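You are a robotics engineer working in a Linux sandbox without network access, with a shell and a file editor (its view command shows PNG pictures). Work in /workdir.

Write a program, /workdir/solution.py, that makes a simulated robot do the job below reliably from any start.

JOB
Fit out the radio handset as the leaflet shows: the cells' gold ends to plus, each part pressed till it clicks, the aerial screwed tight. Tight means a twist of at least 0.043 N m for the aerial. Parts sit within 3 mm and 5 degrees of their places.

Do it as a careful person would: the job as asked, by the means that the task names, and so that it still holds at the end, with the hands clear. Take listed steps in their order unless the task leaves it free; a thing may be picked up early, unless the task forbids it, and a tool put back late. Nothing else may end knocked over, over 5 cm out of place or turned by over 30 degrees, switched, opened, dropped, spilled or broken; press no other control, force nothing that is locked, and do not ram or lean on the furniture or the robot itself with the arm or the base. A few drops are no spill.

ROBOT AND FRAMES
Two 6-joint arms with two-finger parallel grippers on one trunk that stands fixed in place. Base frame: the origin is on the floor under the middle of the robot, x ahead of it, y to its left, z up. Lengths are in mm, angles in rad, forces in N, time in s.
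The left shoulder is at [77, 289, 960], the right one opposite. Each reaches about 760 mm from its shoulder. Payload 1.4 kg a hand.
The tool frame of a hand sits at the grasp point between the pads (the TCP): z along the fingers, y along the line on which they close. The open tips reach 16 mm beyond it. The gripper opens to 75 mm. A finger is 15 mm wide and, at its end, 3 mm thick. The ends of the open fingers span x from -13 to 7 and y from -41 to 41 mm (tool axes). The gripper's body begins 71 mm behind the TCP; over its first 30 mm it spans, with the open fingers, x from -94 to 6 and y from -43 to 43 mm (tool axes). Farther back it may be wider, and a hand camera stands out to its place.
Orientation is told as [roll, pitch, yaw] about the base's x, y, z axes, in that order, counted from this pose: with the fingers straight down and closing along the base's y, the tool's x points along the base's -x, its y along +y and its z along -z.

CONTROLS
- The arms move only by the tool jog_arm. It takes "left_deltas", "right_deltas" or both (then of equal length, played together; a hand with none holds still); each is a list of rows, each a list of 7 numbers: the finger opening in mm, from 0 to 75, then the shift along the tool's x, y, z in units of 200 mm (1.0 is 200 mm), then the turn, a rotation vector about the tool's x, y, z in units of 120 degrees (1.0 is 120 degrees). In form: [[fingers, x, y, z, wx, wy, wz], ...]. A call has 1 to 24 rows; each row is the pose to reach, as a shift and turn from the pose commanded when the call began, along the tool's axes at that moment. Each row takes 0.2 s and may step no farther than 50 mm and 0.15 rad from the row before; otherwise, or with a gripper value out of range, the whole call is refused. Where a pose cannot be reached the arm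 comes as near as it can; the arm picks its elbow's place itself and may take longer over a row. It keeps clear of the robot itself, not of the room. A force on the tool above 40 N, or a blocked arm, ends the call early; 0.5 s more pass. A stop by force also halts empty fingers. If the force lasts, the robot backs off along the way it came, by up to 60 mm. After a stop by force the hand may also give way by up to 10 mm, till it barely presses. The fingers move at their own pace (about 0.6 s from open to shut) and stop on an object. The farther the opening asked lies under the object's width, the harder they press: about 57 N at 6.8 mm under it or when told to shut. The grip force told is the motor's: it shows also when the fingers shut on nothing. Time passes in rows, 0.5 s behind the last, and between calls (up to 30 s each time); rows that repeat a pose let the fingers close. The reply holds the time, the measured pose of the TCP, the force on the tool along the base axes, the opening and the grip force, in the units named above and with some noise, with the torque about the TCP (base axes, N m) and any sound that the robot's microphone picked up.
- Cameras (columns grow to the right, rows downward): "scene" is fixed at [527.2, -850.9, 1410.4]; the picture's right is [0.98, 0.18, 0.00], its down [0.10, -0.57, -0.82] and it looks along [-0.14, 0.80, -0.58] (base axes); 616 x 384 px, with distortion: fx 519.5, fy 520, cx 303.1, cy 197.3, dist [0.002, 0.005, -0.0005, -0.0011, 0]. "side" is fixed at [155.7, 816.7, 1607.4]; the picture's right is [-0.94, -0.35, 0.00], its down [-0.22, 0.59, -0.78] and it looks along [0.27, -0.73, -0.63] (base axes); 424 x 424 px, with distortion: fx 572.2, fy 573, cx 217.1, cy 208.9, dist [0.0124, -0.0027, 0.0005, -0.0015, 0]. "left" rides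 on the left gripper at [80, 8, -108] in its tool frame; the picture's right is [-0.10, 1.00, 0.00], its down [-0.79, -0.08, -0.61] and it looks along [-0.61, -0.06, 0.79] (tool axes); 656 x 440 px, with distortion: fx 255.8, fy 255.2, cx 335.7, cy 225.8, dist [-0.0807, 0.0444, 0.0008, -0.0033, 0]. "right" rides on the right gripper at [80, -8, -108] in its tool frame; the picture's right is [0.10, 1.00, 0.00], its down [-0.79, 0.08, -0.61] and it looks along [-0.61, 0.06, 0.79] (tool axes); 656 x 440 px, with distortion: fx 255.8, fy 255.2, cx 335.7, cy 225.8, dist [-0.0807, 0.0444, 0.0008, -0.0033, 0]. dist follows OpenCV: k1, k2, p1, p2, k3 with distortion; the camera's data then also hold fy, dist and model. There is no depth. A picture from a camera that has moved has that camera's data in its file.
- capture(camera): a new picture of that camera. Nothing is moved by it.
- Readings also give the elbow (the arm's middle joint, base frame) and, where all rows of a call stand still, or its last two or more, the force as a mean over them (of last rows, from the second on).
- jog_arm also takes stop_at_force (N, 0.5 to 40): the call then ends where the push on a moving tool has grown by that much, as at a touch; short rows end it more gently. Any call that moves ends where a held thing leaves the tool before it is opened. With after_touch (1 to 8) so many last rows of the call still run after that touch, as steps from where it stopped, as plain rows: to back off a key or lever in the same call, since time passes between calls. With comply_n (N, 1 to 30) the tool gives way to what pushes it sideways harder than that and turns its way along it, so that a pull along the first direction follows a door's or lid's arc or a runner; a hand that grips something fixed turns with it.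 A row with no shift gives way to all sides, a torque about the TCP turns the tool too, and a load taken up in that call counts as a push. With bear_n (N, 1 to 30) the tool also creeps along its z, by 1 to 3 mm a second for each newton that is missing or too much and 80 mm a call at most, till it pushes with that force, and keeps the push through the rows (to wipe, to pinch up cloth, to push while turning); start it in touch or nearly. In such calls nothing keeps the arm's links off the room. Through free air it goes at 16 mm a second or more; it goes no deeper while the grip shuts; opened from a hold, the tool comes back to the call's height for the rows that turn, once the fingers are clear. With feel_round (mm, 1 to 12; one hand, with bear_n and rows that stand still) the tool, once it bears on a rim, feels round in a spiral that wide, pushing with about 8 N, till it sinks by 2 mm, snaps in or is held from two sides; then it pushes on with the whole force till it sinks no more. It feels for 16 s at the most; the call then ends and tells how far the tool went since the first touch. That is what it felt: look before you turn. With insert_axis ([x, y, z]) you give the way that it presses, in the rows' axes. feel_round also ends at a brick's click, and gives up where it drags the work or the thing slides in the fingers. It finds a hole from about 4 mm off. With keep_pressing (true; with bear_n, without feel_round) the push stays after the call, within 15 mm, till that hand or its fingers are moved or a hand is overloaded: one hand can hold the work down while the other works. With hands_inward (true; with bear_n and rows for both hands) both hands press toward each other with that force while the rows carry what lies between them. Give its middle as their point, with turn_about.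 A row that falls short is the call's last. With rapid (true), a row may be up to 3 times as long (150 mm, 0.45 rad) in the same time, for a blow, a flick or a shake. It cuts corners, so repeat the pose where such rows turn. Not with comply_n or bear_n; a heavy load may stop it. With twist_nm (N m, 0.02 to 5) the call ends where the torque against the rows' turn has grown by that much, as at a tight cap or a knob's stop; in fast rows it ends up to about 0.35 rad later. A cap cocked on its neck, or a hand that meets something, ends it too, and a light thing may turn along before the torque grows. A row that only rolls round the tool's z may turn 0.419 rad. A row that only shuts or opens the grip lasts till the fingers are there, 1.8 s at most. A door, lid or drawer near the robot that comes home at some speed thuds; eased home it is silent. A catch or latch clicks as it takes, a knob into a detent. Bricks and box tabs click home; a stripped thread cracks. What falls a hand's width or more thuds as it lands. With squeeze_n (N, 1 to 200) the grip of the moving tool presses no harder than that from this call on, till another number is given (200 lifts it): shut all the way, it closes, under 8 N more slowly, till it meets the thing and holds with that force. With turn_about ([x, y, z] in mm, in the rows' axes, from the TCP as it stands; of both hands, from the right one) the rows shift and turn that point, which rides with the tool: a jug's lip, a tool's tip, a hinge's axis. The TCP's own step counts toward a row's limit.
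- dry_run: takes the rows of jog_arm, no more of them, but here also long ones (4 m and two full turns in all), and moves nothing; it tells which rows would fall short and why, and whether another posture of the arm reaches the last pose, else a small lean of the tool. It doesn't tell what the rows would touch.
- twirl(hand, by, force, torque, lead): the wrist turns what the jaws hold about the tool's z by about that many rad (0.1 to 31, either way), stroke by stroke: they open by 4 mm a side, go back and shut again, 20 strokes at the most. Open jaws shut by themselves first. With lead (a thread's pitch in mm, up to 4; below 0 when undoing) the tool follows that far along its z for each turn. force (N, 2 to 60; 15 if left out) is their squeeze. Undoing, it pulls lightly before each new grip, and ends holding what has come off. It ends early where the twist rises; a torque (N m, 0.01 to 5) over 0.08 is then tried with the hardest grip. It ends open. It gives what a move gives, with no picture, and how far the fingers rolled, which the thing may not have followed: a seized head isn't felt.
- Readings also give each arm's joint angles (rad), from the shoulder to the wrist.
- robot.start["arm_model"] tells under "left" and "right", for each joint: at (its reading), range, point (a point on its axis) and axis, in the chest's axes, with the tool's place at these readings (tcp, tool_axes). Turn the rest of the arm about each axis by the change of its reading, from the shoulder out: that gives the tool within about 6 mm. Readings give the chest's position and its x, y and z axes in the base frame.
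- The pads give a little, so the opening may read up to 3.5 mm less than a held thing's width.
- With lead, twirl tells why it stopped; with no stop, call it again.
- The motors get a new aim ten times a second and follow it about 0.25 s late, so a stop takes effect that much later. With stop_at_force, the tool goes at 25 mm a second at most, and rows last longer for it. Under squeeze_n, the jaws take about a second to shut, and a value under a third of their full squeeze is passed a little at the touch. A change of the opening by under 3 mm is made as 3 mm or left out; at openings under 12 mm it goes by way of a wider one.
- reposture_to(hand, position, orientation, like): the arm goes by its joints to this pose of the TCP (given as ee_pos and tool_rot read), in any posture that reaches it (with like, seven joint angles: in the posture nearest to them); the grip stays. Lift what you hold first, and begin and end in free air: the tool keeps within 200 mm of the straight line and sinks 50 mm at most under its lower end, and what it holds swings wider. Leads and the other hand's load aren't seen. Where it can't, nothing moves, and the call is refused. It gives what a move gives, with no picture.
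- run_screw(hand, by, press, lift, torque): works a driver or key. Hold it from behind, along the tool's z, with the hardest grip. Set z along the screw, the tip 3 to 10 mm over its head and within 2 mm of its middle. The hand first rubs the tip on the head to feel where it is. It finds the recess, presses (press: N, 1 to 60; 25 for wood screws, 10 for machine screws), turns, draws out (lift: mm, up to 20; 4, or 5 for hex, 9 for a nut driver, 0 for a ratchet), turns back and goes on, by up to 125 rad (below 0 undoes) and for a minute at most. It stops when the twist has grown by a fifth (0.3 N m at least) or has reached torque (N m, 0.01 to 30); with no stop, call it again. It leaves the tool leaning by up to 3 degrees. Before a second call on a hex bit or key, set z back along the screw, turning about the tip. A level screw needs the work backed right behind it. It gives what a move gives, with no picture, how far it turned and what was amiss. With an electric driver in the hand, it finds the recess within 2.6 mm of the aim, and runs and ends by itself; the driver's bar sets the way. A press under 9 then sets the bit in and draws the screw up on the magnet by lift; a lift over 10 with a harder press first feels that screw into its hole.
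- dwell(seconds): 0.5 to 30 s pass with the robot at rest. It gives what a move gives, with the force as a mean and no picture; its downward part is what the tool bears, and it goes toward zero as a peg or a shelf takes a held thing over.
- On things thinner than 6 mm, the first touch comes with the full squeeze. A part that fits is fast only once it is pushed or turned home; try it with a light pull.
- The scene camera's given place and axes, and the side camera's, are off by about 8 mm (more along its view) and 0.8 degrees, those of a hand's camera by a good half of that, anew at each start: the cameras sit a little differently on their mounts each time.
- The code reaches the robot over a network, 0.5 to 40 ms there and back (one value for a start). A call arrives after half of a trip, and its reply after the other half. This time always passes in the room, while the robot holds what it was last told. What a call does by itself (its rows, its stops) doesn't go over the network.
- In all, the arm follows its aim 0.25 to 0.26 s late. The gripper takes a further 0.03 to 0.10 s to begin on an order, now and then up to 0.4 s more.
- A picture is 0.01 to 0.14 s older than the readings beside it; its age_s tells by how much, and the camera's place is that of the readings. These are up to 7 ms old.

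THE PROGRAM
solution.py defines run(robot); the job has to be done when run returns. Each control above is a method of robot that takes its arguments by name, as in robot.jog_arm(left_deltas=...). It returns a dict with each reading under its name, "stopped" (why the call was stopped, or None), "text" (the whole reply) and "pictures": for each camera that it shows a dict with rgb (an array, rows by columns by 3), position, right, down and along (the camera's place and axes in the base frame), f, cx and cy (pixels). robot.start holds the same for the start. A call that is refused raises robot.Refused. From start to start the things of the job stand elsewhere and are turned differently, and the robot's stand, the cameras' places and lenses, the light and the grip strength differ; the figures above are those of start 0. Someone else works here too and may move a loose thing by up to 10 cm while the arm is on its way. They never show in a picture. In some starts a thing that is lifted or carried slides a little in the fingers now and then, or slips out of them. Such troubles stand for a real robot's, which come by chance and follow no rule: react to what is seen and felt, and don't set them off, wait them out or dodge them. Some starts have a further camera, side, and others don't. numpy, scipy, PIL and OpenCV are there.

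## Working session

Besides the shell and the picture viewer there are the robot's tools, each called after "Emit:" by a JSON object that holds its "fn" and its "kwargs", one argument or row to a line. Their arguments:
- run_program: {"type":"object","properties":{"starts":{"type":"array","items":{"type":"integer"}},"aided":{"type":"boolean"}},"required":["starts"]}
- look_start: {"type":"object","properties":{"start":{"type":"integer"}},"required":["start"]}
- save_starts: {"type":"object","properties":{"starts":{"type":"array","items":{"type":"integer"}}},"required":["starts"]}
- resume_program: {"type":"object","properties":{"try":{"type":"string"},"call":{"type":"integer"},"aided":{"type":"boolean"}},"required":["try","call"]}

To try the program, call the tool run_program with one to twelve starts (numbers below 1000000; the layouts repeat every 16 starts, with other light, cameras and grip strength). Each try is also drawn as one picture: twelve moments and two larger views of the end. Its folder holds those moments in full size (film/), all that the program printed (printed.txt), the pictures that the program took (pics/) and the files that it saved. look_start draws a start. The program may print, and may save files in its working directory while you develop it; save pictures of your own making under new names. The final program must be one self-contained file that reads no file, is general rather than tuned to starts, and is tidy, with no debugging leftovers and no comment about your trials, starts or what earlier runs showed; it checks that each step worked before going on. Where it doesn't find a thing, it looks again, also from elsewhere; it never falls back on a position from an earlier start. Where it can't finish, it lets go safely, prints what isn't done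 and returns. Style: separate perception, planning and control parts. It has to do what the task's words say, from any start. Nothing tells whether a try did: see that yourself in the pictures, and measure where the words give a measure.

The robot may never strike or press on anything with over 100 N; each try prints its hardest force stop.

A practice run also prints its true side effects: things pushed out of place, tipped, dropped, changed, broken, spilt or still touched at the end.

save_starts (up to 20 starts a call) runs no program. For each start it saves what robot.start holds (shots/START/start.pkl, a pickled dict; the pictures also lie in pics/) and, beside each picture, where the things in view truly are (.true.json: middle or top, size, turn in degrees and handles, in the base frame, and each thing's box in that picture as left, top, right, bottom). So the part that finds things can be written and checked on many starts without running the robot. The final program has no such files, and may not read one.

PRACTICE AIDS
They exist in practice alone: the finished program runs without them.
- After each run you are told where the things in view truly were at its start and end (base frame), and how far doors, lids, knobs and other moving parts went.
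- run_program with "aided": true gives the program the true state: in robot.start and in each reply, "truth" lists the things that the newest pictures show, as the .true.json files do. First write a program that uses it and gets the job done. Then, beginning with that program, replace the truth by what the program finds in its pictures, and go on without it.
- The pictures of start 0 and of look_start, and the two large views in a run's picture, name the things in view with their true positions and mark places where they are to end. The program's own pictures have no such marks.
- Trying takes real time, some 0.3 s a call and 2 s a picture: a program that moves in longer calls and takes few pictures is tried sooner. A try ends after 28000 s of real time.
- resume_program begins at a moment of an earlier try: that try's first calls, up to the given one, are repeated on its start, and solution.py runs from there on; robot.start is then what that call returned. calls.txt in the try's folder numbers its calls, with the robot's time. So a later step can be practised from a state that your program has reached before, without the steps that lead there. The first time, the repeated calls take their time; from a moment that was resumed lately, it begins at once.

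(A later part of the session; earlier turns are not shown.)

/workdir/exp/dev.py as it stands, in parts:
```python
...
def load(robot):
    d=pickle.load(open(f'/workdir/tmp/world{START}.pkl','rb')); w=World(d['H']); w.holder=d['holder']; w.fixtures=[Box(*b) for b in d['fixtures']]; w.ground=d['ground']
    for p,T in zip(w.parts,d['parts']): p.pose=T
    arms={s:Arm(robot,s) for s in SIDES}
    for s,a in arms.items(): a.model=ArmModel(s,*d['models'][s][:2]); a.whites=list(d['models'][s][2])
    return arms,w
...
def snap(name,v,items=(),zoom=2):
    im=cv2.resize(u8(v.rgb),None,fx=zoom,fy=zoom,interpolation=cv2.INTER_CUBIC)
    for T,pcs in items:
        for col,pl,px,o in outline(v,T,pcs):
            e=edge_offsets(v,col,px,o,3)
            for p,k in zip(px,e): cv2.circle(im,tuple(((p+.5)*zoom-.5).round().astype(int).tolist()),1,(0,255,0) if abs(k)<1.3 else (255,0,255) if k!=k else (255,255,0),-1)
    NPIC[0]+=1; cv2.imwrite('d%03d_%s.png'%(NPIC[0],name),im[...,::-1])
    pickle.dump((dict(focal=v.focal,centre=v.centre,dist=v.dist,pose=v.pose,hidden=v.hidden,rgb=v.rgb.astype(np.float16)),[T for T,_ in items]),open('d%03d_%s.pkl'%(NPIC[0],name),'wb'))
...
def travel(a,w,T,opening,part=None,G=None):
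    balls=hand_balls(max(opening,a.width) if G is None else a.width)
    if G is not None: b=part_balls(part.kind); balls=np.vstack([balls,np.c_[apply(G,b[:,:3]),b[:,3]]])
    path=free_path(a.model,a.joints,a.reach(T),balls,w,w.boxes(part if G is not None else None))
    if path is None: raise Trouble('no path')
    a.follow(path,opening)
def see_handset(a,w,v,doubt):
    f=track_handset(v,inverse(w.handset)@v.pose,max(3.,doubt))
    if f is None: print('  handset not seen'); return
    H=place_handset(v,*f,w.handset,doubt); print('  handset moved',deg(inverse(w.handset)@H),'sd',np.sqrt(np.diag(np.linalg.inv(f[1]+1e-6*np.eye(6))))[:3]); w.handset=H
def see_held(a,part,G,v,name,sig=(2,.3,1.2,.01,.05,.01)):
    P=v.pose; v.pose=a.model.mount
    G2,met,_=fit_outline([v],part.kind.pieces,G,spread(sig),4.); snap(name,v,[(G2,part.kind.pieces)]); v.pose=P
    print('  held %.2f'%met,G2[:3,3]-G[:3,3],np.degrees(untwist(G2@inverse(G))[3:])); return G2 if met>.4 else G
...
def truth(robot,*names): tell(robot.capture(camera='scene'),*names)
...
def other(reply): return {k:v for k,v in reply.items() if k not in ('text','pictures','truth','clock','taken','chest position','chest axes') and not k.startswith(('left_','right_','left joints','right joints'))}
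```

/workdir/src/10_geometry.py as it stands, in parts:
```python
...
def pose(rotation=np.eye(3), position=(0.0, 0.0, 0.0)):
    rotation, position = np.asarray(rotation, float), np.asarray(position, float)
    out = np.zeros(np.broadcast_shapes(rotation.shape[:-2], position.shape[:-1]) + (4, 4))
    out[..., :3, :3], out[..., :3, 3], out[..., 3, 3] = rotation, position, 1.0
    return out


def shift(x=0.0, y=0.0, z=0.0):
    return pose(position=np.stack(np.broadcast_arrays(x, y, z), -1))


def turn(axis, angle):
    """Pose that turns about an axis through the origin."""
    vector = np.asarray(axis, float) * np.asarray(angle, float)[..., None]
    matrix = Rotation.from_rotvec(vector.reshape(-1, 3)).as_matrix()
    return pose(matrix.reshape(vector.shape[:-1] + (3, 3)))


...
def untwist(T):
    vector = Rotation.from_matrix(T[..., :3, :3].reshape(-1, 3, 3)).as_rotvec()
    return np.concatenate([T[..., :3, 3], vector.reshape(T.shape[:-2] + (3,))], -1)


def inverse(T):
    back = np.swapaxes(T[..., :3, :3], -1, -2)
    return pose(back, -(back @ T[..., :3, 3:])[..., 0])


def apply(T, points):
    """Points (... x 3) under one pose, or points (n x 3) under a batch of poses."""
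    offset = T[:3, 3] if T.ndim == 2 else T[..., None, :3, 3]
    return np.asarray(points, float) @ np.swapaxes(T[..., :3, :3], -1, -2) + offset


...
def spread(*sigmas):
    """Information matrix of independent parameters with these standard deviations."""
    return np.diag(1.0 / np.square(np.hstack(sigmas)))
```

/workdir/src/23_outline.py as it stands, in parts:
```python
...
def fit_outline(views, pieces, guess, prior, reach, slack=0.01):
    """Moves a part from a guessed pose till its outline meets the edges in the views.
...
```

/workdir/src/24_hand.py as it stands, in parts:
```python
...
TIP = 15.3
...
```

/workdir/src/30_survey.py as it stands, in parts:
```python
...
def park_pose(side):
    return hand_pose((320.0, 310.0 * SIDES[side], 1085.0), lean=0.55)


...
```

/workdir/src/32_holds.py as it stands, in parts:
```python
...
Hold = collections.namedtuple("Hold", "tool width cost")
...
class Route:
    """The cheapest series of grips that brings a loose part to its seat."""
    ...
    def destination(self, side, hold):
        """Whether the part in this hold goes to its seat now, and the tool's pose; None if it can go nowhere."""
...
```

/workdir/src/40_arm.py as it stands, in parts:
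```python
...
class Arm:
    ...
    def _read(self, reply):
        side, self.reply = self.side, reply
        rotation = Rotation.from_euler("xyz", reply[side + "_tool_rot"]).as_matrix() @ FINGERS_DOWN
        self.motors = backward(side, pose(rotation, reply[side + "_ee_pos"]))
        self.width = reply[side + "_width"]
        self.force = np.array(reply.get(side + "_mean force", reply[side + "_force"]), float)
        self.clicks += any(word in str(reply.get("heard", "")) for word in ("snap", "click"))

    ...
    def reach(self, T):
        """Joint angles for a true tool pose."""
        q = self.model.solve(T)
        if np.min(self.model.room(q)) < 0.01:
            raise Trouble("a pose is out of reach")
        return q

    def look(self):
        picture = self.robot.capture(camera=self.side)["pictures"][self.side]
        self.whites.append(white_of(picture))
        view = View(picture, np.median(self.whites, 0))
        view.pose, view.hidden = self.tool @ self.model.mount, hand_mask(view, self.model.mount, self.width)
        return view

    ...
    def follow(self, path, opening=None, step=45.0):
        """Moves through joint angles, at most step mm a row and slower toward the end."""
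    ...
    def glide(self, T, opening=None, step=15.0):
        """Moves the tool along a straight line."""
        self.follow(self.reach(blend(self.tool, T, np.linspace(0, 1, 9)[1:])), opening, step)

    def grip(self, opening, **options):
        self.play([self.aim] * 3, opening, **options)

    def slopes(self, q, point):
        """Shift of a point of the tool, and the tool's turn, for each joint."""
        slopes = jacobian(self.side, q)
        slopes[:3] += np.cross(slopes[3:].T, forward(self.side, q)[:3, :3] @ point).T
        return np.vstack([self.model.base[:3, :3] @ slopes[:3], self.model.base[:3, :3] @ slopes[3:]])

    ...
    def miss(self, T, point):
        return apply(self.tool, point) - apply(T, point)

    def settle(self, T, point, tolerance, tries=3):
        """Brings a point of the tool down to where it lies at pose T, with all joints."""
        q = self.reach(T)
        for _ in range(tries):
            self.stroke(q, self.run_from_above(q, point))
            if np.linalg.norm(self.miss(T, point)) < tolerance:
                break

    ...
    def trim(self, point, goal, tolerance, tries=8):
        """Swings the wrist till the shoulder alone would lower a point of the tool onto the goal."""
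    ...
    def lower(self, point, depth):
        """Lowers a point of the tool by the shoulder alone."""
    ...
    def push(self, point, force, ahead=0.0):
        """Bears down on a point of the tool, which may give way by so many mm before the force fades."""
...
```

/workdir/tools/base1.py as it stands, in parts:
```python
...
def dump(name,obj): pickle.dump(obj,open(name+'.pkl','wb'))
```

```bash
cd /workdir && cat exp/dev.py exp/survey.py exp/world.py exp/e4.py exp/e1.py tools/sv0.py tools/lib.py tools/mk.sh tools/mo.py tools/pl0.py
```

```text
import pickle,os,re,time
np.set_printoptions(precision=2,suppress=True,linewidth=190)
START=int(re.search(r'start(\d+)',os.getcwd()).group(1))
def load(robot):
    d=pickle.load(open(f'/workdir/tmp/world{START}.pkl','rb')); w=World(d['H']); w.holder=d['holder']; w.fixtures=[Box(*b) for b in d['fixtures']]; w.ground=d['ground']
    for p,T in zip(w.parts,d['parts']): p.pose=T
    arms={s:Arm(robot,s) for s in SIDES}
    for s,a in arms.items(): a.model=ArmModel(s,*d['models'][s][:2]); a.whites=list(d['models'][s][2])
    return arms,w
def u8(rgb): return (np.clip(rgb/1.25,0,1)**.8*255).astype(np.uint8)
NPIC=[0]
def snap(name,v,items=(),zoom=2):
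    im=cv2.resize(u8(v.rgb),None,fx=zoom,fy=zoom,interpolation=cv2.INTER_CUBIC)
    for T,pcs in items:
        for col,pl,px,o in outline(v,T,pcs):
            e=edge_offsets(v,col,px,o,3)
            for p,k in zip(px,e): cv2.circle(im,tuple(((p+.5)*zoom-.5).round().astype(int).tolist()),1,(0,255,0) if abs(k)<1.3 else (255,0,255) if k!=k else (255,255,0),-1)
    NPIC[0]+=1; cv2.imwrite('d%03d_%s.png'%(NPIC[0],name),im[...,::-1])
    pickle.dump((dict(focal=v.focal,centre=v.centre,dist=v.dist,pose=v.pose,hidden=v.hidden,rgb=v.rgb.astype(np.float16)),[T for T,_ in items]),open('d%03d_%s.pkl'%(NPIC[0],name),'wb'))
def deg(T): v=untwist(T); return np.r_[v[:3],np.degrees(v[3:])]
def travel(a,w,T,opening,part=None,G=None):
    balls=hand_balls(max(opening,a.width) if G is None else a.width)
    if G is not None: b=part_balls(part.kind); balls=np.vstack([balls,np.c_[apply(G,b[:,:3]),b[:,3]]])
    path=free_path(a.model,a.joints,a.reach(T),balls,w,w.boxes(part if G is not None else None))
    if path is None: raise Trouble('no path')
    a.follow(path,opening)
def see_handset(a,w,v,doubt):
    f=track_handset(v,inverse(w.handset)@v.pose,max(3.,doubt))
    if f is None: print('  handset not seen'); return
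    H=place_handset(v,*f,w.handset,doubt); print('  handset moved',deg(inverse(w.handset)@H),'sd',np.sqrt(np.diag(np.linalg.inv(f[1]+1e-6*np.eye(6))))[:3]); w.handset=H
def see_held(a,part,G,v,name,sig=(2,.3,1.2,.01,.05,.01)):
    P=v.pose; v.pose=a.model.mount
    G2,met,_=fit_outline([v],part.kind.pieces,G,spread(sig),4.); snap(name,v,[(G2,part.kind.pieces)]); v.pose=P
    print('  held %.2f'%met,G2[:3,3]-G[:3,3],np.degrees(untwist(G2@inverse(G))[3:])); return G2 if met>.4 else G
def pick(arms,w,part):
    r=Route({s:a.model for s,a in arms.items()},w,part); c,side,hold,T=r.grip(); a=arms[side]
    for o in arms.values():
        if o is not a and np.linalg.norm((o.tool-park_pose(o.side))[:3,3])>30: travel(o,w,park_pose(o.side),75)
    opening=min(75,hold.width+12); travel(a,w,shift(z=40)@T,opening); v=a.look()
    P,met,_=fit_outline([v],part.kind.pieces,part.pose,spread([5,5,.3,.003,.003,.1]),8.); snap('pre',v,[(P,part.kind.pieces)])
    print(part.name,side,'lean %.0f'%np.degrees(np.pi-tilt_of(T)),'seen %.2f'%met,P[:3,3]-part.pose[:3,3])
    N=inverse(T)@part.pose
    if met>.4: T=P@inverse(N); part.pose=P
    tip=np.array([0,0,TIP]); a.settle(T,tip,1.5); print('  miss',a.miss(T,tip))
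    T0=a.tool; a.grip(0); print('  width',a.width,a.reply[side+'_grip_force'],deg(inverse(T0)@a.tool))
    G=inverse(a.tool)@part.pose; th=untwist(G@inverse(N))[4]; G=pose(position=(G[0,3],N[1,3],G[2,3]))@turn(Y,th)@pose(N[:3,:3])
    a.glide(shift(z=35)@a.tool); G=see_held(a,part,G,a.look(),'lift')
    return a,G,r
def insert(a,w,part,G,r,off=(0,0),forces=(3,6,10,14,18,22,26),release=True):
    seated,T=r.destination(a.side,Hold(inverse(G),a.width+1.5,0))
    if not seated:
        travel(a,w,shift(z=25)@T,0,part,G); foot=np.array([0,0,TIP]); a.settle(shift(z=2)@T,foot,1.5); a.lower(foot,4); part.pose=a.tool@G
        a.grip(min(75,a.width+10)); a.glide(shift(z=40)@a.tool); return False
    S=inverse(w.handset)@T@G; low=part.kind.half[2]
    def goal(h): return w.handset@shift(off[0],off[1],part.travel+h)@S@inverse(G)
    def foot(): return apply(G@inverse(S),S[:3,3]-low*Z)
    print('  seat lean %.0f'%np.degrees(np.pi-tilt_of(T)))
    travel(a,w,goal(35),0,part,G); v=a.look(); see_handset(a,w,v,6); G=see_held(a,part,G,v,'high',(1,.3,.5,.01,.03,.01))
    way=a.slopes(a.reach(goal(3)),foot())[:3,1]; up=pose(position=3*way/way[2])
    a.settle(up@goal(0),foot(),1.5); v=a.look(); see_handset(a,w,v,1.5); G=see_held(a,part,G,v,'low',(1,.3,.5,.01,.03,.01))
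    if np.linalg.norm(a.miss(up@goal(0),foot()))>1.8: a.settle(up@goal(0),foot(),1.5)
    mouth=apply(goal(0),foot()); c0=a.reply['clock']; e=a.trim(foot(),mouth,.35); print('  trimmed %.2f in %.0fs'%(e,a.reply['clock']-c0),deg(inverse(w.handset@S)@a.tool@G))
    def show(tag): print('  ',tag,deg(shift(*-S[:3,3])@inverse(w.handset)@a.tool@G@inverse(pose(S[:3,:3]))),a.force,'w %.1f'%a.width,a.reply.get('heard',''))
    a.lower(foot(),6); show('low'); clicks=a.clicks
    for F in forces:
        left=apply(inverse(w.handset)@a.tool@G,np.zeros(3))[2]-S[2,3]
        a.push(foot(),F,np.clip(left,0,5)); show(F)
        if a.clicks>clicks: break
    v=a.look(); G=see_held(a,part,G,v,'pressed',(1,.3,1,.01,.03,.01)); H=w.handset; see_handset(a,w,v,1.5); show('seen'); w.handset=H
    if not release: return G
    a.push(foot(),0); show('eased'); a.grip(min(75,a.width+7)); a.glide(shift(z=40)@a.tool); v=a.look(); see_handset(a,w,v,3)
    P,met,_=fit_outline([v],part.kind.pieces,w.handset@S,spread([1,1,3,.03,.03,.03]),5.); snap('after',v,[(P,part.kind.pieces)]); print('  after %.2f'%met,deg(inverse(w.handset)@P@inverse(pose(S[:3,:3]))))
    part.seated=True; part.fitted=a.clicks>clicks; return True
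def tell(reply,*names):
    for t in reply.get('truth',[]) if isinstance(reply.get('truth'),list) else reply.get('truth',{}).get('things',[]):
        if any(n in t['name'] for n in names): print('   T',t['name'],t['centre'],t.get('yaw'),t.get('tilt'),t.get('foot_top_z'),{k:v for k,v in t.items() if k not in ('name','centre','yaw','tilt','foot_top_z','size','box')})
def truth(robot,*names): tell(robot.capture(camera='scene'),*names)
def away(arms,w,a):
    for o in arms.values():
        if o is not a and np.linalg.norm((o.tool-park_pose(o.side))[:3,3])>30: travel(o,w,park_pose(o.side),75)
def poke(arms,w,part,spot,forces=(3,6,10,14,18,22,26),names=(),heads=np.arange(0,360,15),prefer=None):
    hs,ls=np.meshgrid(np.radians(heads),np.radians(np.arange(-10,41,10))); Ts=hand_pose(spot,hs.ravel(),ls.ravel())@shift(-.6,0,-TIP); tip=np.array([.6,0,TIP])
    cs={s:pose_costs(a.model,w.handset@shift(z=2)@Ts,0,w,w.boxes(part))+(s!=prefer)*.5 for s,a in arms.items()}; s=min(cs,key=lambda s:cs[s].min()); a=arms[s]; L=Ts[cs[s].argmin()]; away(arms,w,a)
    print('poke',s,'lean %.0f'%np.degrees(np.pi-tilt_of(L)))
    travel(a,w,shift(z=30)@w.handset@L,0); see_handset(a,w,a.look(),4); T=w.handset@L
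    way=a.slopes(a.reach(T),tip)[:3,1]; a.settle(pose(position=4*way/way[2])@T,tip,1.5); a.trim(tip,apply(T,tip),.5); a.lower(tip,5); c=a.clicks
    for F in (0,)+forces:
        a.push(tip,F,2 if F else 0); print('   ',F,apply(inverse(w.handset)@a.tool,tip),a.force,a.reply.get('heard',''))
        if a.clicks>c: break
    a.push(tip,0); print('    eased',apply(inverse(w.handset)@a.tool,tip),a.force,a.reply.get('heard',''))
    a.glide(shift(z=30)@a.tool); truth(a.robot,*names); return a.clicks>c
def other(reply): return {k:v for k,v in reply.items() if k not in ('text','pictures','truth','clock','taken','chest position','chest axes') and not k.startswith(('left_','right_','left joints','right joints'))}
import pickle,time
def setup(robot):
    arms={s:Arm(robot,s) for s in SIDES}; rng=np.random.default_rng(0)
    for s,a in arms.items(): a.follow([a.reach(park_pose(s))])
    shots={s:[] for s in SIDES}; seen={s:[] for s in SIDES}; rough=[]
    def shoot(a):
        v=a.look(); shots[a.side].append((v,a.motors,a.drive)); f=find_handset(v)
        if f: seen[a.side].append(Sighting(a.motors,a.drive,*f)); rough.append(v.pose@inverse(f[0]))
    for s,a in arms.items():
        for T in survey_poses(s): a.follow([a.reach(T)]); shoot(a)
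        a.follow([a.reach(park_pose(s))])
    print({s:len(x) for s,x in seen.items()})
    H,m=calibrate({s:a.model for s,a in arms.items()},{s:x for s,x in seen.items() if x},{}); print(H[:3,3],m)
    fingers={}
    for s,a in arms.items():
        a.follow([a.reach(survey_poses(s)[1])])
        for q in calibration_postures(a.model,H,8,rng):
            a.follow([q]); shoot(a)
        a.follow([a.reach(survey_poses(s)[1]),a.reach(park_pose(s))])
        v=View.__new__(View); v.__dict__.update(shots[s][0][0].__dict__); v.__dict__.pop('hsv',None); v._masks={}
        v.rgb=np.percentile([x[0].rgb for x in shots[s]],70,axis=0).astype(np.float32)
        fingers[s]=measure_mount(v,a.model.told_mount,a.width)
    H,m=calibrate({s:a.model for s,a in arms.items()},seen,{}); print({s:len(x) for s,x in seen.items()},H[:3,3],m,[a.model.mount[:3,3] for a in arms.values()])
    H,m=calibrate({s:a.model for s,a in arms.items()},seen,fingers); print(H[:3,3],m,[a.model.mount[:3,3] for a in arms.values()],[inverse(f[0])[:3,3] for f in fingers.values() if f])
    for s,a in arms.items():
        for v,q,d in shots[s]: v.pose=forward(s,a.model.joints(q,d))@a.model.mount
    return arms,H,shots,seen
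def run(robot):
    np.set_printoptions(precision=2,suppress=True,linewidth=190)
    arms,H,shots,seen=setup(robot)
    pickle.dump(dict(H=H,models={s:(a.model.told_mount,a.model.errors,a.whites) for s,a in arms.items()},seen={s:[tuple(x) for x in seen[s]] for s in seen},
       shots={s:[(dict(focal=v.focal,centre=v.centre,dist=v.dist,pose=v.pose,rgb=v.rgb.astype(np.float16)),q,d) for v,q,d in shots[s]] for s in shots}),open('survey.pkl','wb'))
def build_world(views,H,rng):
    w=World(H)
    for kind in dict.fromkeys(p.kind for p in w.parts):
        for p,(T,met) in zip([p for p in w.parts if p.kind is kind],find_parts(views,kind,w.levels)): p.pose=T
    f=find_parts(views,HOLDER,w.levels); w.holder=f[0][0] if f else None
    b=find_leaflet(views,w.table,rng); w.fixtures=[b] if b else []
    w.fixtures=w.fixtures+find_clutter(views,w.table,w.boxes())
    g=[apply(H,block((-85,85),(-56,56),(0,)))]+[p.pose[:3,3] for p in w.parts if p.pose is not None]
    if f: g.append(apply(w.holder,HOLDER.points))
    w.ground=np.vstack(g)[:,:2]
    return w
def run(robot):
    arms,w=load(robot)
    for s,a in arms.items(): a.follow([a.reach(park_pose(s))])
    part=w.parts[6]; a,G,r=pick(arms,w,part); G=insert(a,w,part,G,r,forces=(2,4,6),release=False); truth(robot,'aerial','handset')
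    tip=np.array([0,0,32.]); a.push(tip,2)
    for k in range(4):
        c=a.reply['clock']; rep=robot.twirl(hand=a.side,by=6.28,force=10,torque=0.06,lead=1.0); a._read(rep); a.aim_known=False
        print(k,'%.0fs'%(rep['clock']-c),other(rep),deg(inverse(w.handset)@a.tool@G),a.width)
        if k==0: print(rep['text'])
        truth(robot,'aerial','handset'); snap('tw',a.look())
def run(robot):
    arms,w=load(robot); print(os.getcwd())
    for s,a in arms.items(): a.follow([a.reach(park_pose(s))])
    a=arms['left']; log=[]
    for lean,head in ((0,0),(.5,0),(.5,1.2)):
        spots=resting_places(w,w.parts[4])[::9,:3,3]*(1,1,0)+w.table*Z
        Ts=hand_pose(spots,head,lean)@shift(z=-TIP); c=pose_costs(a.model,shift(z=4)@Ts,0,w,w.boxes()); T=Ts[c.argmin()]; spot=spots[c.argmin()]; print(spot,c); tip=np.array([0,0,TIP])
        if c.min()>100: continue
        a.follow([a.reach(shift(z=130)@T),a.reach(shift(z=30)@T)],0)
        for k in range(3): a.settle(shift(z=8)@T,tip,0,1); print('miss',a.miss(shift(z=8)@T,tip))
        q0=a.joints; m0=a.motors; S=a.slopes(q0,tip); p0=apply(a.tool,tip); T0=a.tool; rest=a.rest()
        for d in (4,8,12,16):
            aim=rest.copy(); aim[1]=m0[1]+FRICTION[1]+d/-S[2,1]; a.play([aim]*3); print(d,apply(a.tool,tip)-spot,a.force)
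        m1=a.motors; rest=a.rest(); rest[1]=m1[1]+FRICTION[1]; p1=apply(a.tool,tip); T1=a.tool; S=a.slopes(a.joints,tip)
        for F in (3,6,10,15,20,25,10,0):
            aim=rest+(S[:3].T@(-F*Z))/STIFFNESS; a.play([(aim+a.aim)/2]+[aim]*5)
            tau=jacobian('left',a.motors).T@np.r_[a.force,1000*np.array(a.reply['left_wrist_torque'])]
            log.append(np.r_[a.aim-a.motors,tau]); print('F',F,apply(a.tool,tip)-p1,deg(inverse(T1)@a.tool)[3:],a.force,(a.motors-m1)*1000,tau/1000)
        a.follow([a.reach(shift(z=130)@T)])
    log=np.array(log)
    for j in range(6): print(j,np.polyfit(log[:,j],log[:,6+j],1)/1000)
exec(open('/workdir/tools/lib.py').read())
def mkview(d):
    v=View.__new__(View); v.__dict__.update(d); v.rgb=v.rgb.astype(np.float32); v.grey=v.rgb.mean(-1); v._masks={}
    if 'hidden' not in d: v.hidden=np.zeros(v.grey.shape,np.uint8)
    return v
def u8(rgb): return (np.clip(rgb/1.25,0,1)**.8*255).astype(np.uint8)
def survey(i):
    d=pickle.load(open(sorted(glob.glob(f'/workdir/runs/*_start{i}/survey.pkl'))[-1],'rb'))
    d['views']={s:[mkview(x[0]) for x in d['shots'][s]] for s in SIDES}; return d
def montage(ims,n,s=1,name='a'):
    ims=[cv2.resize(m,None,fx=s,fy=s,interpolation=cv2.INTER_AREA if s<1 else cv2.INTER_CUBIC) for m in ims]; ims+=[ims[0]*0]*(-len(ims)%n)
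    sv(name,np.vstack([np.hstack(ims[k:k+n]) for k in range(0,len(ims),n)]))

def crop(v,T,pcs,size=150):
    c=v.project(apply(T,np.vstack([p for _,p in pcs]))); m=((c.min(0)+c.max(0))/2); h=np.ptp(c,axis=0).max()/2+8; z=size/(2*h)
    M=np.array([[z,0,-(m[0]-h)*z],[0,z,-(m[1]-h)*z]]); im=cv2.warpAffine(u8(v.rgb),M,(size,size),flags=cv2.INTER_CUBIC)
    for col,pl,px,o in outline(v,T,pcs):
        e=edge_offsets(v,col,px,o,3)
        for p,k in zip(px,e): cv2.circle(im,tuple((M@np.r_[p,1]).round().astype(int).tolist()),1,(0,255,0) if abs(k)<1.3 else (255,0,255) if k!=k else (255,255,0),-1)
    return im
exec(open('/workdir/exp/world.py').read())
import os
def recal(i):
    d=survey(i); models={s:ArmModel(s,d['models'][s][0],np.r_[d['models'][s][1],np.zeros(6)][:18]) for s in SIDES}; S=[Sighting(s,*x[-4:]) for s in SIDES for x in d['seen'][s]]
    shots=[(s,v,q,dr) for s in SIDES for v,(_,q,dr) in zip(d['views'][s],d['shots'][s])]; F={}
    for s in SIDES:
        v=mkview(dict(d['shots'][s][0][0],rgb=np.percentile([x.rgb for x in d['views'][s]],70,axis=0))); F[s]=measure_mount(v,models[s].told_mount,75.)
    m,H,mis=calibrate(models,S,F)
    for s,v,q,dr in shots: v.pose=m[s].camera(q,dr); v.hidden=hand_mask(v,m[s].mount,75.)
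    return m,H,[v for _,v,_,_ in shots],d
def world(i):
    f=f'/workdir/tmp/world{i}.pkl'
    if not os.path.exists(f):
        m,H,V,d=recal(i); w=build_world(V,H,np.random.default_rng(0))
        pickle.dump(dict(H=H,models={s:(m[s].told_mount,m[s].errors,d['models'][s][2]) for s in m},parts=[p.pose for p in w.parts],holder=w.holder,fixtures=[tuple(b) for b in w.fixtures],ground=w.ground),open(f,'wb'))
    d=pickle.load(open(f,'rb')); w=World(d['H']); w.holder=d['holder']; w.fixtures=[Box(*b) for b in d['fixtures']]; w.ground=d['ground']
    for p,T in zip(w.parts,d['parts']): p.pose=T
    return w,{s:ArmModel(s,*d['models'][s][:2]) for s in SIDES}
import glob,sys,pickle,json,time
for f in sorted(glob.glob('/workdir/src/[0-9]*.py')): exec(compile(open(f).read(),f,'exec'))
sys.path.insert(0,'/workdir/tools')
from ld import start,truth,sv
np.set_printoptions(precision=2,suppress=True,linewidth=190)
#!/bin/bash
# usage: mk.sh [extra files...]  -> solution.py
cd /workdir; cat src/[0-9]*.py "$@" > solution.py; python3 -m py_compile solution.py && wc -l solution.py
import sys,glob,cv2,numpy as np
# mo.py run pattern ncols [scale] [x0 y0 x1 y1]
run=sorted(glob.glob('/workdir/runs/%s*'%sys.argv[1]))[-1]; fs=sorted(f for p in sys.argv[2].split(',') for f in glob.glob(run+'/'+p+'.png')); n=int(sys.argv[3]); s=float(sys.argv[4]) if len(sys.argv)>4 else .5
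ims=[]
for f in fs:
    m=cv2.imread(f)
    if len(sys.argv)>5: x0,y0,x1,y1=map(int,sys.argv[5:9]); m=m[y0:y1,x0:x1]
    m=cv2.resize(m,None,fx=s,fy=s,interpolation=cv2.INTER_AREA); cv2.putText(m,f.split('/')[-1][:-4],(4,14),0,.45,(0,0,255),1); ims.append(m)
h,w=max(m.shape[0] for m in ims),max(m.shape[1] for m in ims); ims=[cv2.copyMakeBorder(m,0,h-m.shape[0],0,w-m.shape[1],0) for m in ims]
ims+=[ims[0]*0]*(-len(ims)%n); cv2.imwrite('/workdir/tmp/a.png',np.vstack([np.hstack(ims[k:k+n]) for k in range(0,len(ims),n)]))
exec(open('/workdir/tools/sv0.py').read())
def lean(T): return int(round(np.degrees(np.pi-tilt_of(T))*np.sign(-T[2,0]+1e-6)))
for i in map(int,sys.argv[1:]):
    w,M=world(i); out=[]; t0=time.time()
    for p in w.parts:
        s=p.name.split()[0][:3]+':'
        for k in range(4):
            r=Route(M,w,p); g=r.grip()
            if g is None: s+='NOGRIP'; break
            c,side,hold,T=g; dst=r.destination(side,hold)
            if dst is None: s+='NODEST'; break
            s+=' %.0f%s%d>%d'%(c,side[0].upper(),lean(T),lean(dst[1]))
            balls=np.vstack([hand_balls(hold.width),np.c_[apply(inverse(T)@p.pose,part_balls(p.kind)[:,:3]),part_balls(p.kind)[:,3]]])
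            path=free_path(M[side],M[side].solve(shift(z=30)@T),M[side].solve(shift(z=30)@dst[1]),balls,w,w.boxes(p))
            if path is None: s+='NOPATH'
            if dst[0]: break
            p.pose=dst[1]@inverse(hold.tool)
        p.seated=True; out.append(s)
    print(i,'%.0fs'%(time.time()-t0),' | '.join(out),flush=True)
```

View /workdir/start0/pics/000_scene.png

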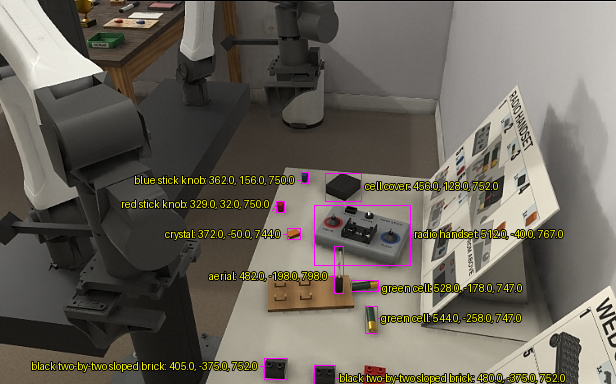

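```bash
cd /workdir && cat runs/023_start12/printed.txt | cut -c1-700 | head -60; ls runs; ls runs/023_start12 shots/0; cat shots/0/pics/*scene*.true.json | head -c 3500
```

```text
aerial left lean 0 seen 0.92 [-1.36 -0.6   0.4 ]
  miss [-0.21 -1.97  4.74]
  width 13.7 52.3 [ 0.41 -0.39 -0.23  0.1   0.44 -0.03]
  held 0.86 [1.27 0.32 0.81] [-1.26 -0.5  -0.04]
  seat lean 2
  handset moved [ 0.08  0.66  1.45  0.08 -0.15 -0.06] sd [1.41 0.6  0.41]
  held 0.79 [-0.21 -0.14 -0.16] [-0.27  0.14 -0.03]
  handset moved [ 0.96 -0.16 -0.91  0.07 -0.15 -0.06] sd [0.9  0.4  0.31]
  held 0.58 [ 1.64  0.39 -0.05] [-0.72  8.54 -0.  ]
  trimmed 0.13 in 13s [ 0.66 -1.04  9.98  0.14  0.27 -0.13]
   low [-0.33  0.05  6.52 -0.49 -0.39 -0.08] [-2.3  2.8  4.3] w 13.7 
   2 [-0.91  0.23  6.91 -0.49 -0.32  0.03] [-1.7  1.4  4.2] w 13.7 
   4 [-1.36  0.07  6.72 -0.49 -0.32  0.15] [ 0.7 -1.   5.4] w 13.7 
   6 [-0.66  0.27  6.41 -0.49 -0.33 -0.08] [-0.1 -1.3  7.5] w 13.7 
  held 0.28 [1.15 0.37 2.94] [-0.78  7.03  0.15]
  handset moved [-0.89 -0.39 -0.92  0.04 -0.02 -0.  ] sd [0.69 0.34 0.27]
   seen [ 0.26  0.71  7.31 -0.53 -0.31 -0.08] [-0.1 -1.3  7.5] w 13.7 
   T radio handset [345.0, 84.0, 767.0] -147.0 0 [740.0, 794.0] {}
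   T aerial [369.0, 48.0, 833.0] -118.0 8 [783.0, 884.0] {}
0 47s {'stopped': 'the grip shut on nothing', 'fingers rolled': 0.07, 'strokes': 1} [ -4.47  47.57 115.49  -0.67   1.94 161.93] 0.0
clock: 111.6
left_ee_pos: [371.9, 32.7, 849.9]
left_tool_rot: [-0.093, -0.145, 0.492]
left_force: [0.0, -0.1, 0.4]
left_mean force: [-0.21, 0.07, 0.53]
left_wrist_torque: [0.03, 0.04, 0.02]
left_width: 0.0
left_grip_force: 40.4
left_joint angles: [0.649, 0.552, 0.0, 1.63, 0.815, 1.663, 1.127]
left_elbow: [186.0, 204.2, 1185.0]
right_ee_pos: [322.6, -319.8, 1089.4]
right_tool_rot: [-0.007, -0.578, -0.073]
right_force: [3.2, 2.0, 3.5]
right_mean force: [2.22, 1.07, 3.19]
right_wrist_torque: [0.0, 0.07, -0.01]
right_width: 75.0
right_grip_force: 0.0
right_joint angles: [-0.07, -0.312, 0.0, 1.7, 1.175, 1.578, 0.002]
right_elbow: [-1.0, -296.1, 1210.9]
chest position: [0.1, -0.1, 960.0]
chest axes: [[1.0, 0.0, 0.0], [0.0, 1.0, 0.0], [0.0, 0.0, 1.0]]
fingers rolled: 0.07
strokes: 1
stopped: the grip shut on nothing
   T radio handset [345.0, 84.0, 767.0] -147.0 0 [740.0, 794.0] {}
   T aerial [428.0, 79.0, 778.0] 60.0 103 [758.0, 798.0] {}
1 2s {'stopped': 'the jaws are shut, and hold nothing', 'fingers rolled': 0.0, 'strokes': 0} [ -4.47  47.57 115.49  -0.67   1.94 161.93] 0.0
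   T radio handset [345.0, 84.0, 767.0] -147.0 0 [740.0, 794.0] {}
   T aerial [428.0, 79.0, 778.0] 60.0 103 [758.0, 798.0] {}
2 2s {'stopped': 'the jaws are shut, and hold nothing', 'fingers rolled': 0.0, 'strokes': 0} [ -4.47  47.57 115.49  -0.67   1.94 161.93] 0.0
   T radio handset [345.0, 84.0, 767.0] -147.0 0 [740.0, 794.0] {}
   T aerial [428.0, 79.0, 778.0] 60.0 103 [758.0, 798.0] {}
3 2s {'stopped': 'the jaws are shut, and hold nothing', 'fingers rolled': 0.0, 'strokes': 0} [ -4.47  47.57 115.49  -0.67   1.94 161.93] 0.0
   T radio handset [345.0, 84.0, 767.0] -147.0 0 [740.0, 794.0] {}
   T aerial [428.0, 79.0, 778.0] 60.0 103 [758.0, 798.0] {}
002_start0
003_start8
004_start4
005_start4
006_start4
007_start4
008_start4
009_start12
010_start12
011_start10
011_start4
011_start7
012_start12
012_start2
013_start0
013_start1
013_start3
013_start4
013_start5
013_start6
013_start7
014_start10
014_start11
014_start13
014_start14
014_start15
014_start8
014_start9
015_start0
016_start0
017_start0
018_start0
019_start0
020_start8
021_start0
022_start0
023_start12
runs/023_start12:
calls.txt
d001_pre.pkl
d001_pre.png
d002_lift.pkl
d002_lift.png
d003_high.pkl
d003_high.png
d004_low.pkl
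d004_low.png
d005_pressed.pkl
d005_pressed.png
d006_tw.pkl
d006_tw.png
d007_tw.pkl
d007_tw.png
d008_tw.pkl
d008_tw.png
d009_tw.pkl
d009_tw.png
film
film.png
pics
printed.txt
solution.py

shots/0:
pics
start.pkl
{"time_s": 0.0, "things": [{"name": "radio handset", "centre": [512.0, -40.0, 767.0], "size": [170.0, 112.0, 54.0], "yaw": -15.0, "tilt": 0, "foot_top_z": [740.0, 794.0], "box": [314, 205, 410, 265]}, {"name": "green cell", "centre": [528.0, -178.0, 747.0], "size": [50.0, 14.0, 14.0], "yaw": 19.0, "tilt": 0, "foot_top_z": [740.0, 754.0], "box": [351, 280, 378, 291]}, {"name": "green cell", "centre": [544.0, -258.0, 747.0], "size": [50.0, 14.0, 14.0], "yaw": -81.0, "tilt": 76, "foot_top_z": [739.0, 756.0], "box": [365, 306, 377, 333]}, {"name": "cell cover", "centre": [456.0, 128.0, 752.0], "size": [65.0, 54.0, 23.0], "yaw": 62.0, "tilt": 0, "foot_top_z": [740.0, 763.0], "box": [325, 173, 361, 201]}, {"name": "crystal", "centre": [372.0, -50.0, 744.0], "size": [16.0, 8.0, 24.0], "yaw": 130.0, "tilt": 90, "foot_top_z": [740.0, 748.0], "box": [287, 228, 300, 239]}, {"name": "red stick knob", "centre": [329.0, 32.0, 750.0], "size": [18.0, 18.0, 20.0], "yaw": 69.0, "tilt": 0, "foot_top_z": [740.0, 760.0], "box": [276, 201, 284, 212]}, {"name": "blue stick knob", "centre": [362.0, 156.0, 750.0], "size": [18.0, 18.0, 20.0], "yaw": 93.0, "tilt": 0, "foot_top_z": [740.0, 760.0], "box": [301, 172, 308, 183]}, {"name": "aerial", "centre": [482.0, -198.0, 798.0], "size": [15.0, 15.0, 100.0], "yaw": -77.0, "tilt": 0, "foot_top_z": [748.0, 848.0], "box": [334, 246, 343, 293]}, {"name": "yellow two-by-two sloped brick", "centre": [405.0, -465.0, 752.0], "size": [32.0, 32.0, 23.0], "yaw": 87.0, "tilt": 0, "foot_top_z": [740.0, 763.0]}, {"name": "black two-by-two sloped brick", "centre":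 [405.0, -375.0, 752.0], "size": [32.0, 32.0, 23.0], "yaw": 94.0, "tilt": 0, "foot_top_z": [740.0, 763.0], "box": [264, 358, 287, 379]}, {"name": "red two-by-two sloped brick", "centre": [480.0, -465.0, 752.0], "size": [32.0, 32.0, 23.0], "yaw": 92.0, "tilt": 0, "foot_top_z": [740.0, 763.0]}, {"name": "toy wheel", "centre": [485.0, -561.0, 754.0], "moves": "turns", "axis": [1.0, 0.0, 0.0], "pivot": [485.0, -561.0, 754.0], "now": 0.0, "shut_open": [0.0, 360.0]}, {"name": "black two-by-two sloped brick", "centre": [480.0, -375.0, 752.0], "size": [32.0, 32.0, 23.0], "yaw": 97.0, "tilt": 0, "foot_top_z": [740.0, 763.0], "box": [314, 365, 335, 386]}, {"name": "dark grey wheeled base", "centre": [525.0, -610.0, 758.0], "size": [128.0, 90.0, 36.0], "yaw": -90.0, "tilt": 0, "foot_top_z": [740.0, 776.0]}, {"name": "grey two-by-four building plate", "centre": [555.0, -465.0, 745.0], "size": [64.0, 32.0, 11.0], "yaw": -82.0, "tilt": 0, "foot_top_z": [740.0, 751.0]}, {"name": "toy wheel", "centre": [565.0, -561.0, 754.0], "moves": "turns", "axis": [1.0, 0.0, 0.0], "pivot": [565.0, -561.0, 754.0], "now": 0.0, "shut_open": [0.0, 360.0]}]}
```

```bash
cd /workdir && python3 tools/mo.py 023 'd00[1-6]*' 3 0.75 350 150 1000 800
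```

```text
(no output)
```

View /workdir/tmp/a.png

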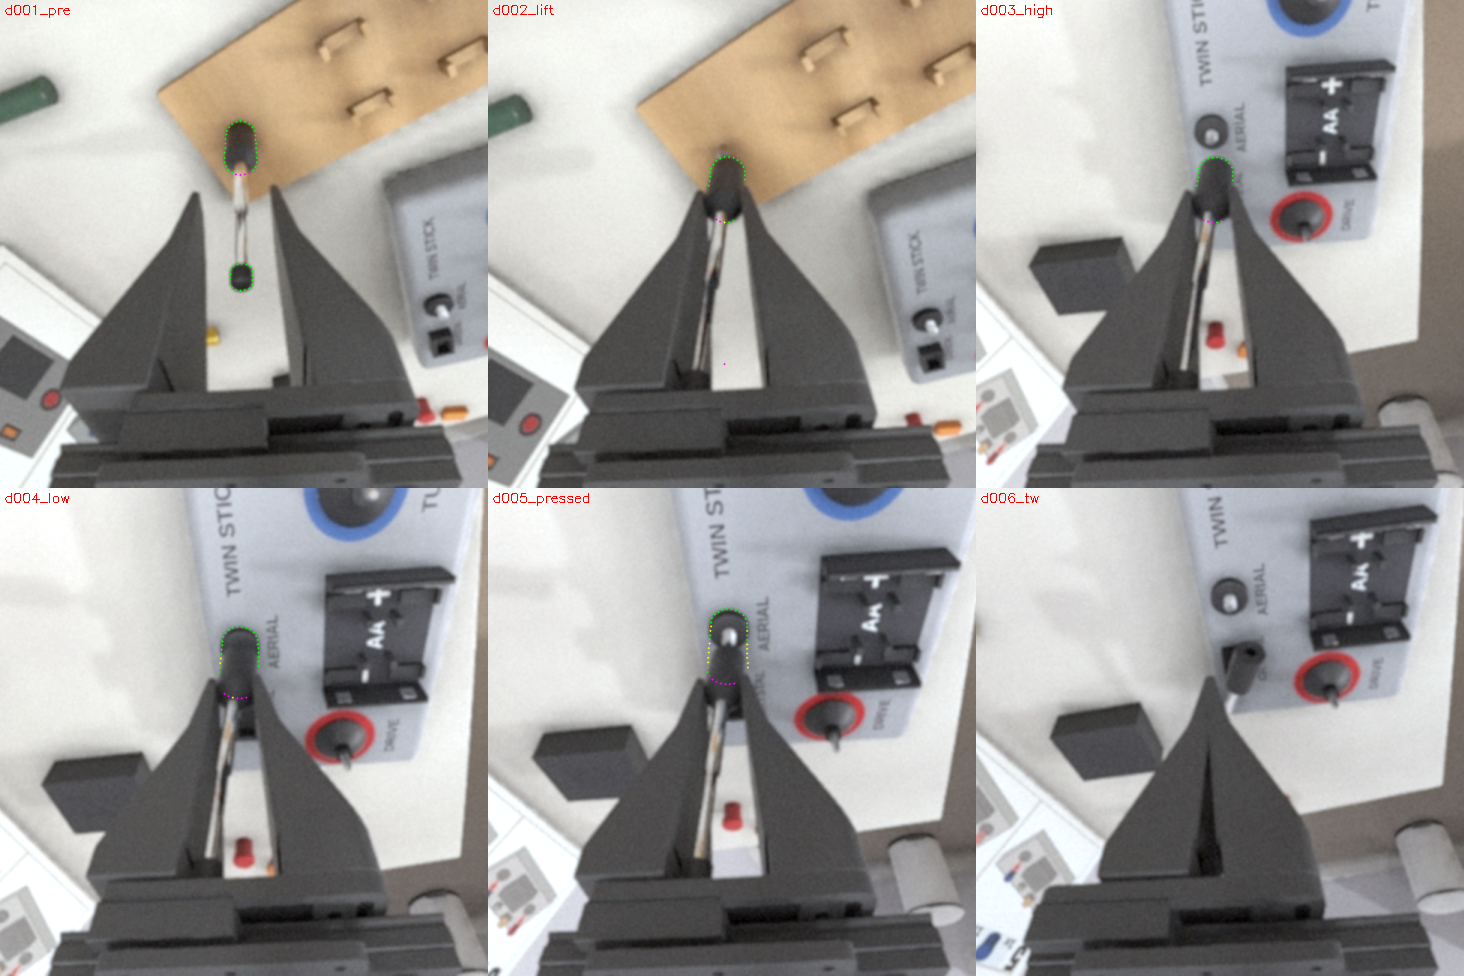

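```bash
cd /workdir && cat > exp/e4.py <<'EOF'
def run(robot):
    arms,w=load(robot)
    for s,a in arms.items(): a.follow([a.reach(park_pose(s))])
    part=w.parts[6]
    r=Route({s:a.model for s,a in arms.items()},w,part); c,side,hold,T=r.grip(); a=arms[side]
    travel(a,w,shift(z=60)@T,27); v=a.look()
    P,met,_=fit_outline([v],part.kind.pieces,part.pose,spread([5,5,.3,.003,.003,.1]),8.)
    N=inverse(T)@part.pose; T=P@inverse(N); part.pose=P; tip=np.array([0,0,TIP]); print('N',N[:3,3])
    for k in range(6):
        a.settle(T,tip,1.,1); print('  miss',a.miss(T,tip),a.force)
        if np.linalg.norm(a.miss(T,tip))<1.5: break
    v=a.look(); P,met,_=fit_outline([v],part.kind.pieces,part.pose,spread([2,2,.3,.003,.003,.1]),4.); snap('at',v,[(P,part.kind.pieces)]); print('at',met,P[:3,3]-part.pose[:3,3])
    a.grip(0); print('  width',a.width)
    G=inverse(a.tool)@P; th=untwist(G@inverse(N))[4]; G=pose(position=(G[0,3],N[1,3],G[2,3]))@turn(Y,th)@pose(N[:3,:3]); print('G',G[:3,3],np.degrees(th))
    a.glide(shift(z=35)@a.tool); G=see_held(a,part,G,a.look(),'lift')
    seated,T=r.destination(a.side,Hold(inverse(G),a.width+1.5,0))
    S=inverse(w.handset)@T@G; low=part.kind.half[2]
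    def goal(h): return w.handset@shift(0,0,part.travel+h)@S@inverse(G)
    foot=apply(G@inverse(S),S[:3,3]-low*Z)
    travel(a,w,goal(35),0,part,G); v=a.look(); see_handset(a,w,v,6); G=see_held(a,part,G,v,'high',(1,.3,.5,.01,.01,.01)); foot=apply(G@inverse(S),S[:3,3]-low*Z)
    way=a.slopes(a.reach(goal(3)),foot)[:3,1]; up=pose(position=3*way/way[2])
    a.settle(up@goal(0),foot,1.5); v=a.look(); see_handset(a,w,v,1.5); snap('low',v)
    e=a.trim(foot,apply(goal(0),foot),.35); print('trim',e)
    def show(tag): print('  ',tag,apply(inverse(w.handset)@a.tool,foot),a.force,'w %.1f'%a.width,a.reply.get('heard',''))
    a.lower(foot,7); show('low')
    for F in (2,4,6): a.push(foot,F,3); show(F)
    snap('on',a.look()); truth(robot,'aerial','handset')
    pickle.dump((w.handset,G,a.side,a.aim,a.drive),open('/workdir/tmp/st.pkl','wb'))
EOF
tools/mk.sh exp/dev.py exp/e4.py
```

```text
1526 solution.py
```

Emit:
{"fn": "run_program", "kwargs": {
  "starts": [12],
  "aided": true
}}

```text
start 12: the program ran to its end; ended at 68 s after 35 calls; force stops 0; side effects: hs aerial is still touched; picture: runs/024_start12/film.png
truly, at the start (base frame, mm): radio handset middle [345.0, 84.0, 767.0], turned -147.0 degrees; green cell middle [466.0, -96.0, 747.0], turned 112.0 degrees; green cell middle [300.0, -202.0, 747.0], turned -60.0 degrees; cell cover middle [521.0, 26.0, 752.0], turned -53.0 degrees; crystal middle [551.0, 187.0, 744.0], turned -166.0 degrees; red stick knob middle [538.0, 143.0, 750.0], turned 30.0 degrees; blue stick knob middle [620.0, 81.0, 750.0], turned 153.0 degrees; aerial middle [293.0, -89.0, 798.0], turned -137.0 degrees; cell holder middle [257.0, -51.0, 750.0], turned -137.0 degrees; black two-by-two sloped brick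 middle [180.0, -216.0, 752.0], turned 52.0 degrees; red two-by-two sloped brick middle [233.0, -269.0, 752.0], turned -135.0 degrees; leaflet middle [614.0, -150.0, 873.0], turned -137.0 degrees
truly, at the end (base frame, mm): radio handset middle [345.0, 84.0, 767.0], turned -147.0 degrees; green cell middle [466.0, -96.0, 747.0], turned 112.0 degrees; green cell middle [300.0, -202.0, 747.0], turned -60.0 degrees; cell cover middle [521.0, 26.0, 752.0], turned -53.0 degrees; crystal middle [551.0, 187.0, 744.0], turned -166.0 degrees; red stick knob middle [538.0, 143.0, 750.0], turned 30.0 degrees; blue stick knob middle [620.0, 81.0, 750.0], turned 153.0 degrees; aerial middle [367.0, 50.0, 828.0], turned 94.0 degrees; cell holder middle [256.0, -49.0, 750.0], turned -137.0 degrees; leaflet middle [614.0, -150.0, 873.0], turned -137.0 degrees; black two-by-two sloped brick middle [180.0, -216.0, 752.0], turned 52.0 degrees; red two-by-two sloped brick middle [233.0, -269.0, 752.0], turned -135.0 degrees; leaflet middle [201.0, -568.0, 873.0], turned -135.0 degrees
N [  0.6   0.  -17.7]
  miss [ 0.4  -1.84  5.21] [-0.61  0.55  3.4 ]
  miss [-0.31 -1.09  4.86] [-0.94  0.44  3.43]
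  miss [-0.52 -1.7   4.68] [ 0.84 -0.84  4.97]
  miss [-2.19 -1.5   4.88] [ 0.6  -1.42  5.91]
  miss [ 1.03 -1.01  4.67] [-0.66  0.31  4.48]
  miss [-0.15 -1.    4.49] [-0.11 -0.3   5.19]
at 0.9230769230769231 [-1.22 -0.42 -0.06]
  width 13.5
G [  0.89   0.   -12.71] -0.8839161569961065
  held 0.87 [-0.17 -0.03  0.49] [-0.    0.68  0.01]
  handset moved [-0.21  0.15  1.12  0.01 -0.13 -0.11] sd [1.45 1.03 0.62]
  held 0.48 [ 0.04 -0.1   0.09] [ 0.06 -0.25 -0.02]
  handset moved [ 0.87 -0.11 -1.12  0.04 -0.   -0.08] sd [0.95 0.67 0.43]
trim 0.3024357276735501
   low [ 0.59 39.16 36.24] [-2.3  1.5  3.5] w 13.5 
   2 [ 0.89 39.67 36.68] [ 0.1 -0.1  4.2] w 13.5 
   4 [ 1.71 40.21 36.46] [ 1.1 -0.8  5.3] w 13.5 
   6 [ 2.31 40.26 36.05] [-0.1 -0.5  5.8] w 13.5 
   T radio handset [345.0, 84.0, 767.0] -147.0 0 [740.0, 794.0] {}
   T aerial [367.0, 50.0, 828.0] 94.0 0 [778.0, 878.0] {}
```

```bash
cd /workdir && tail -3 runs/024_start12/calls.txt | cut -c1-200; cp tmp/st.pkl tmp/st024.pkl; cat > exp/e5.py <<'EOF'
def run(robot):
    arms,w=load(robot); w.handset,G,side,aim,drive=pickle.load(open('/workdir/tmp/st024.pkl','rb')); a=arms[side]; a.aim,a.drive,a.aim_known,a.opening=aim,drive,True,0
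    foot=apply(G,(0,0,-50.))
    a.push(foot,1.5)
    for k in range(6):
        c=a.reply['clock']; rep=robot.twirl(hand=a.side,by=6.28,force=15,torque=0.06,lead=1.0); a._read(rep); a.aim_known=False
        print(k,'%.0fs'%(rep['clock']-c),other(rep),apply(inverse(w.handset)@a.tool,foot),a.width)
        truth(robot,'aerial','handset')
        if k==0 or 'twist' in str(rep['stopped']): print(rep['text'][-300:])
EOF
tools/mk.sh exp/dev.py exp/e5.py
```

```text
33 67.9 s jog_arm
34 67.9 s capture
35 68.0 s capture
1507 solution.py
```

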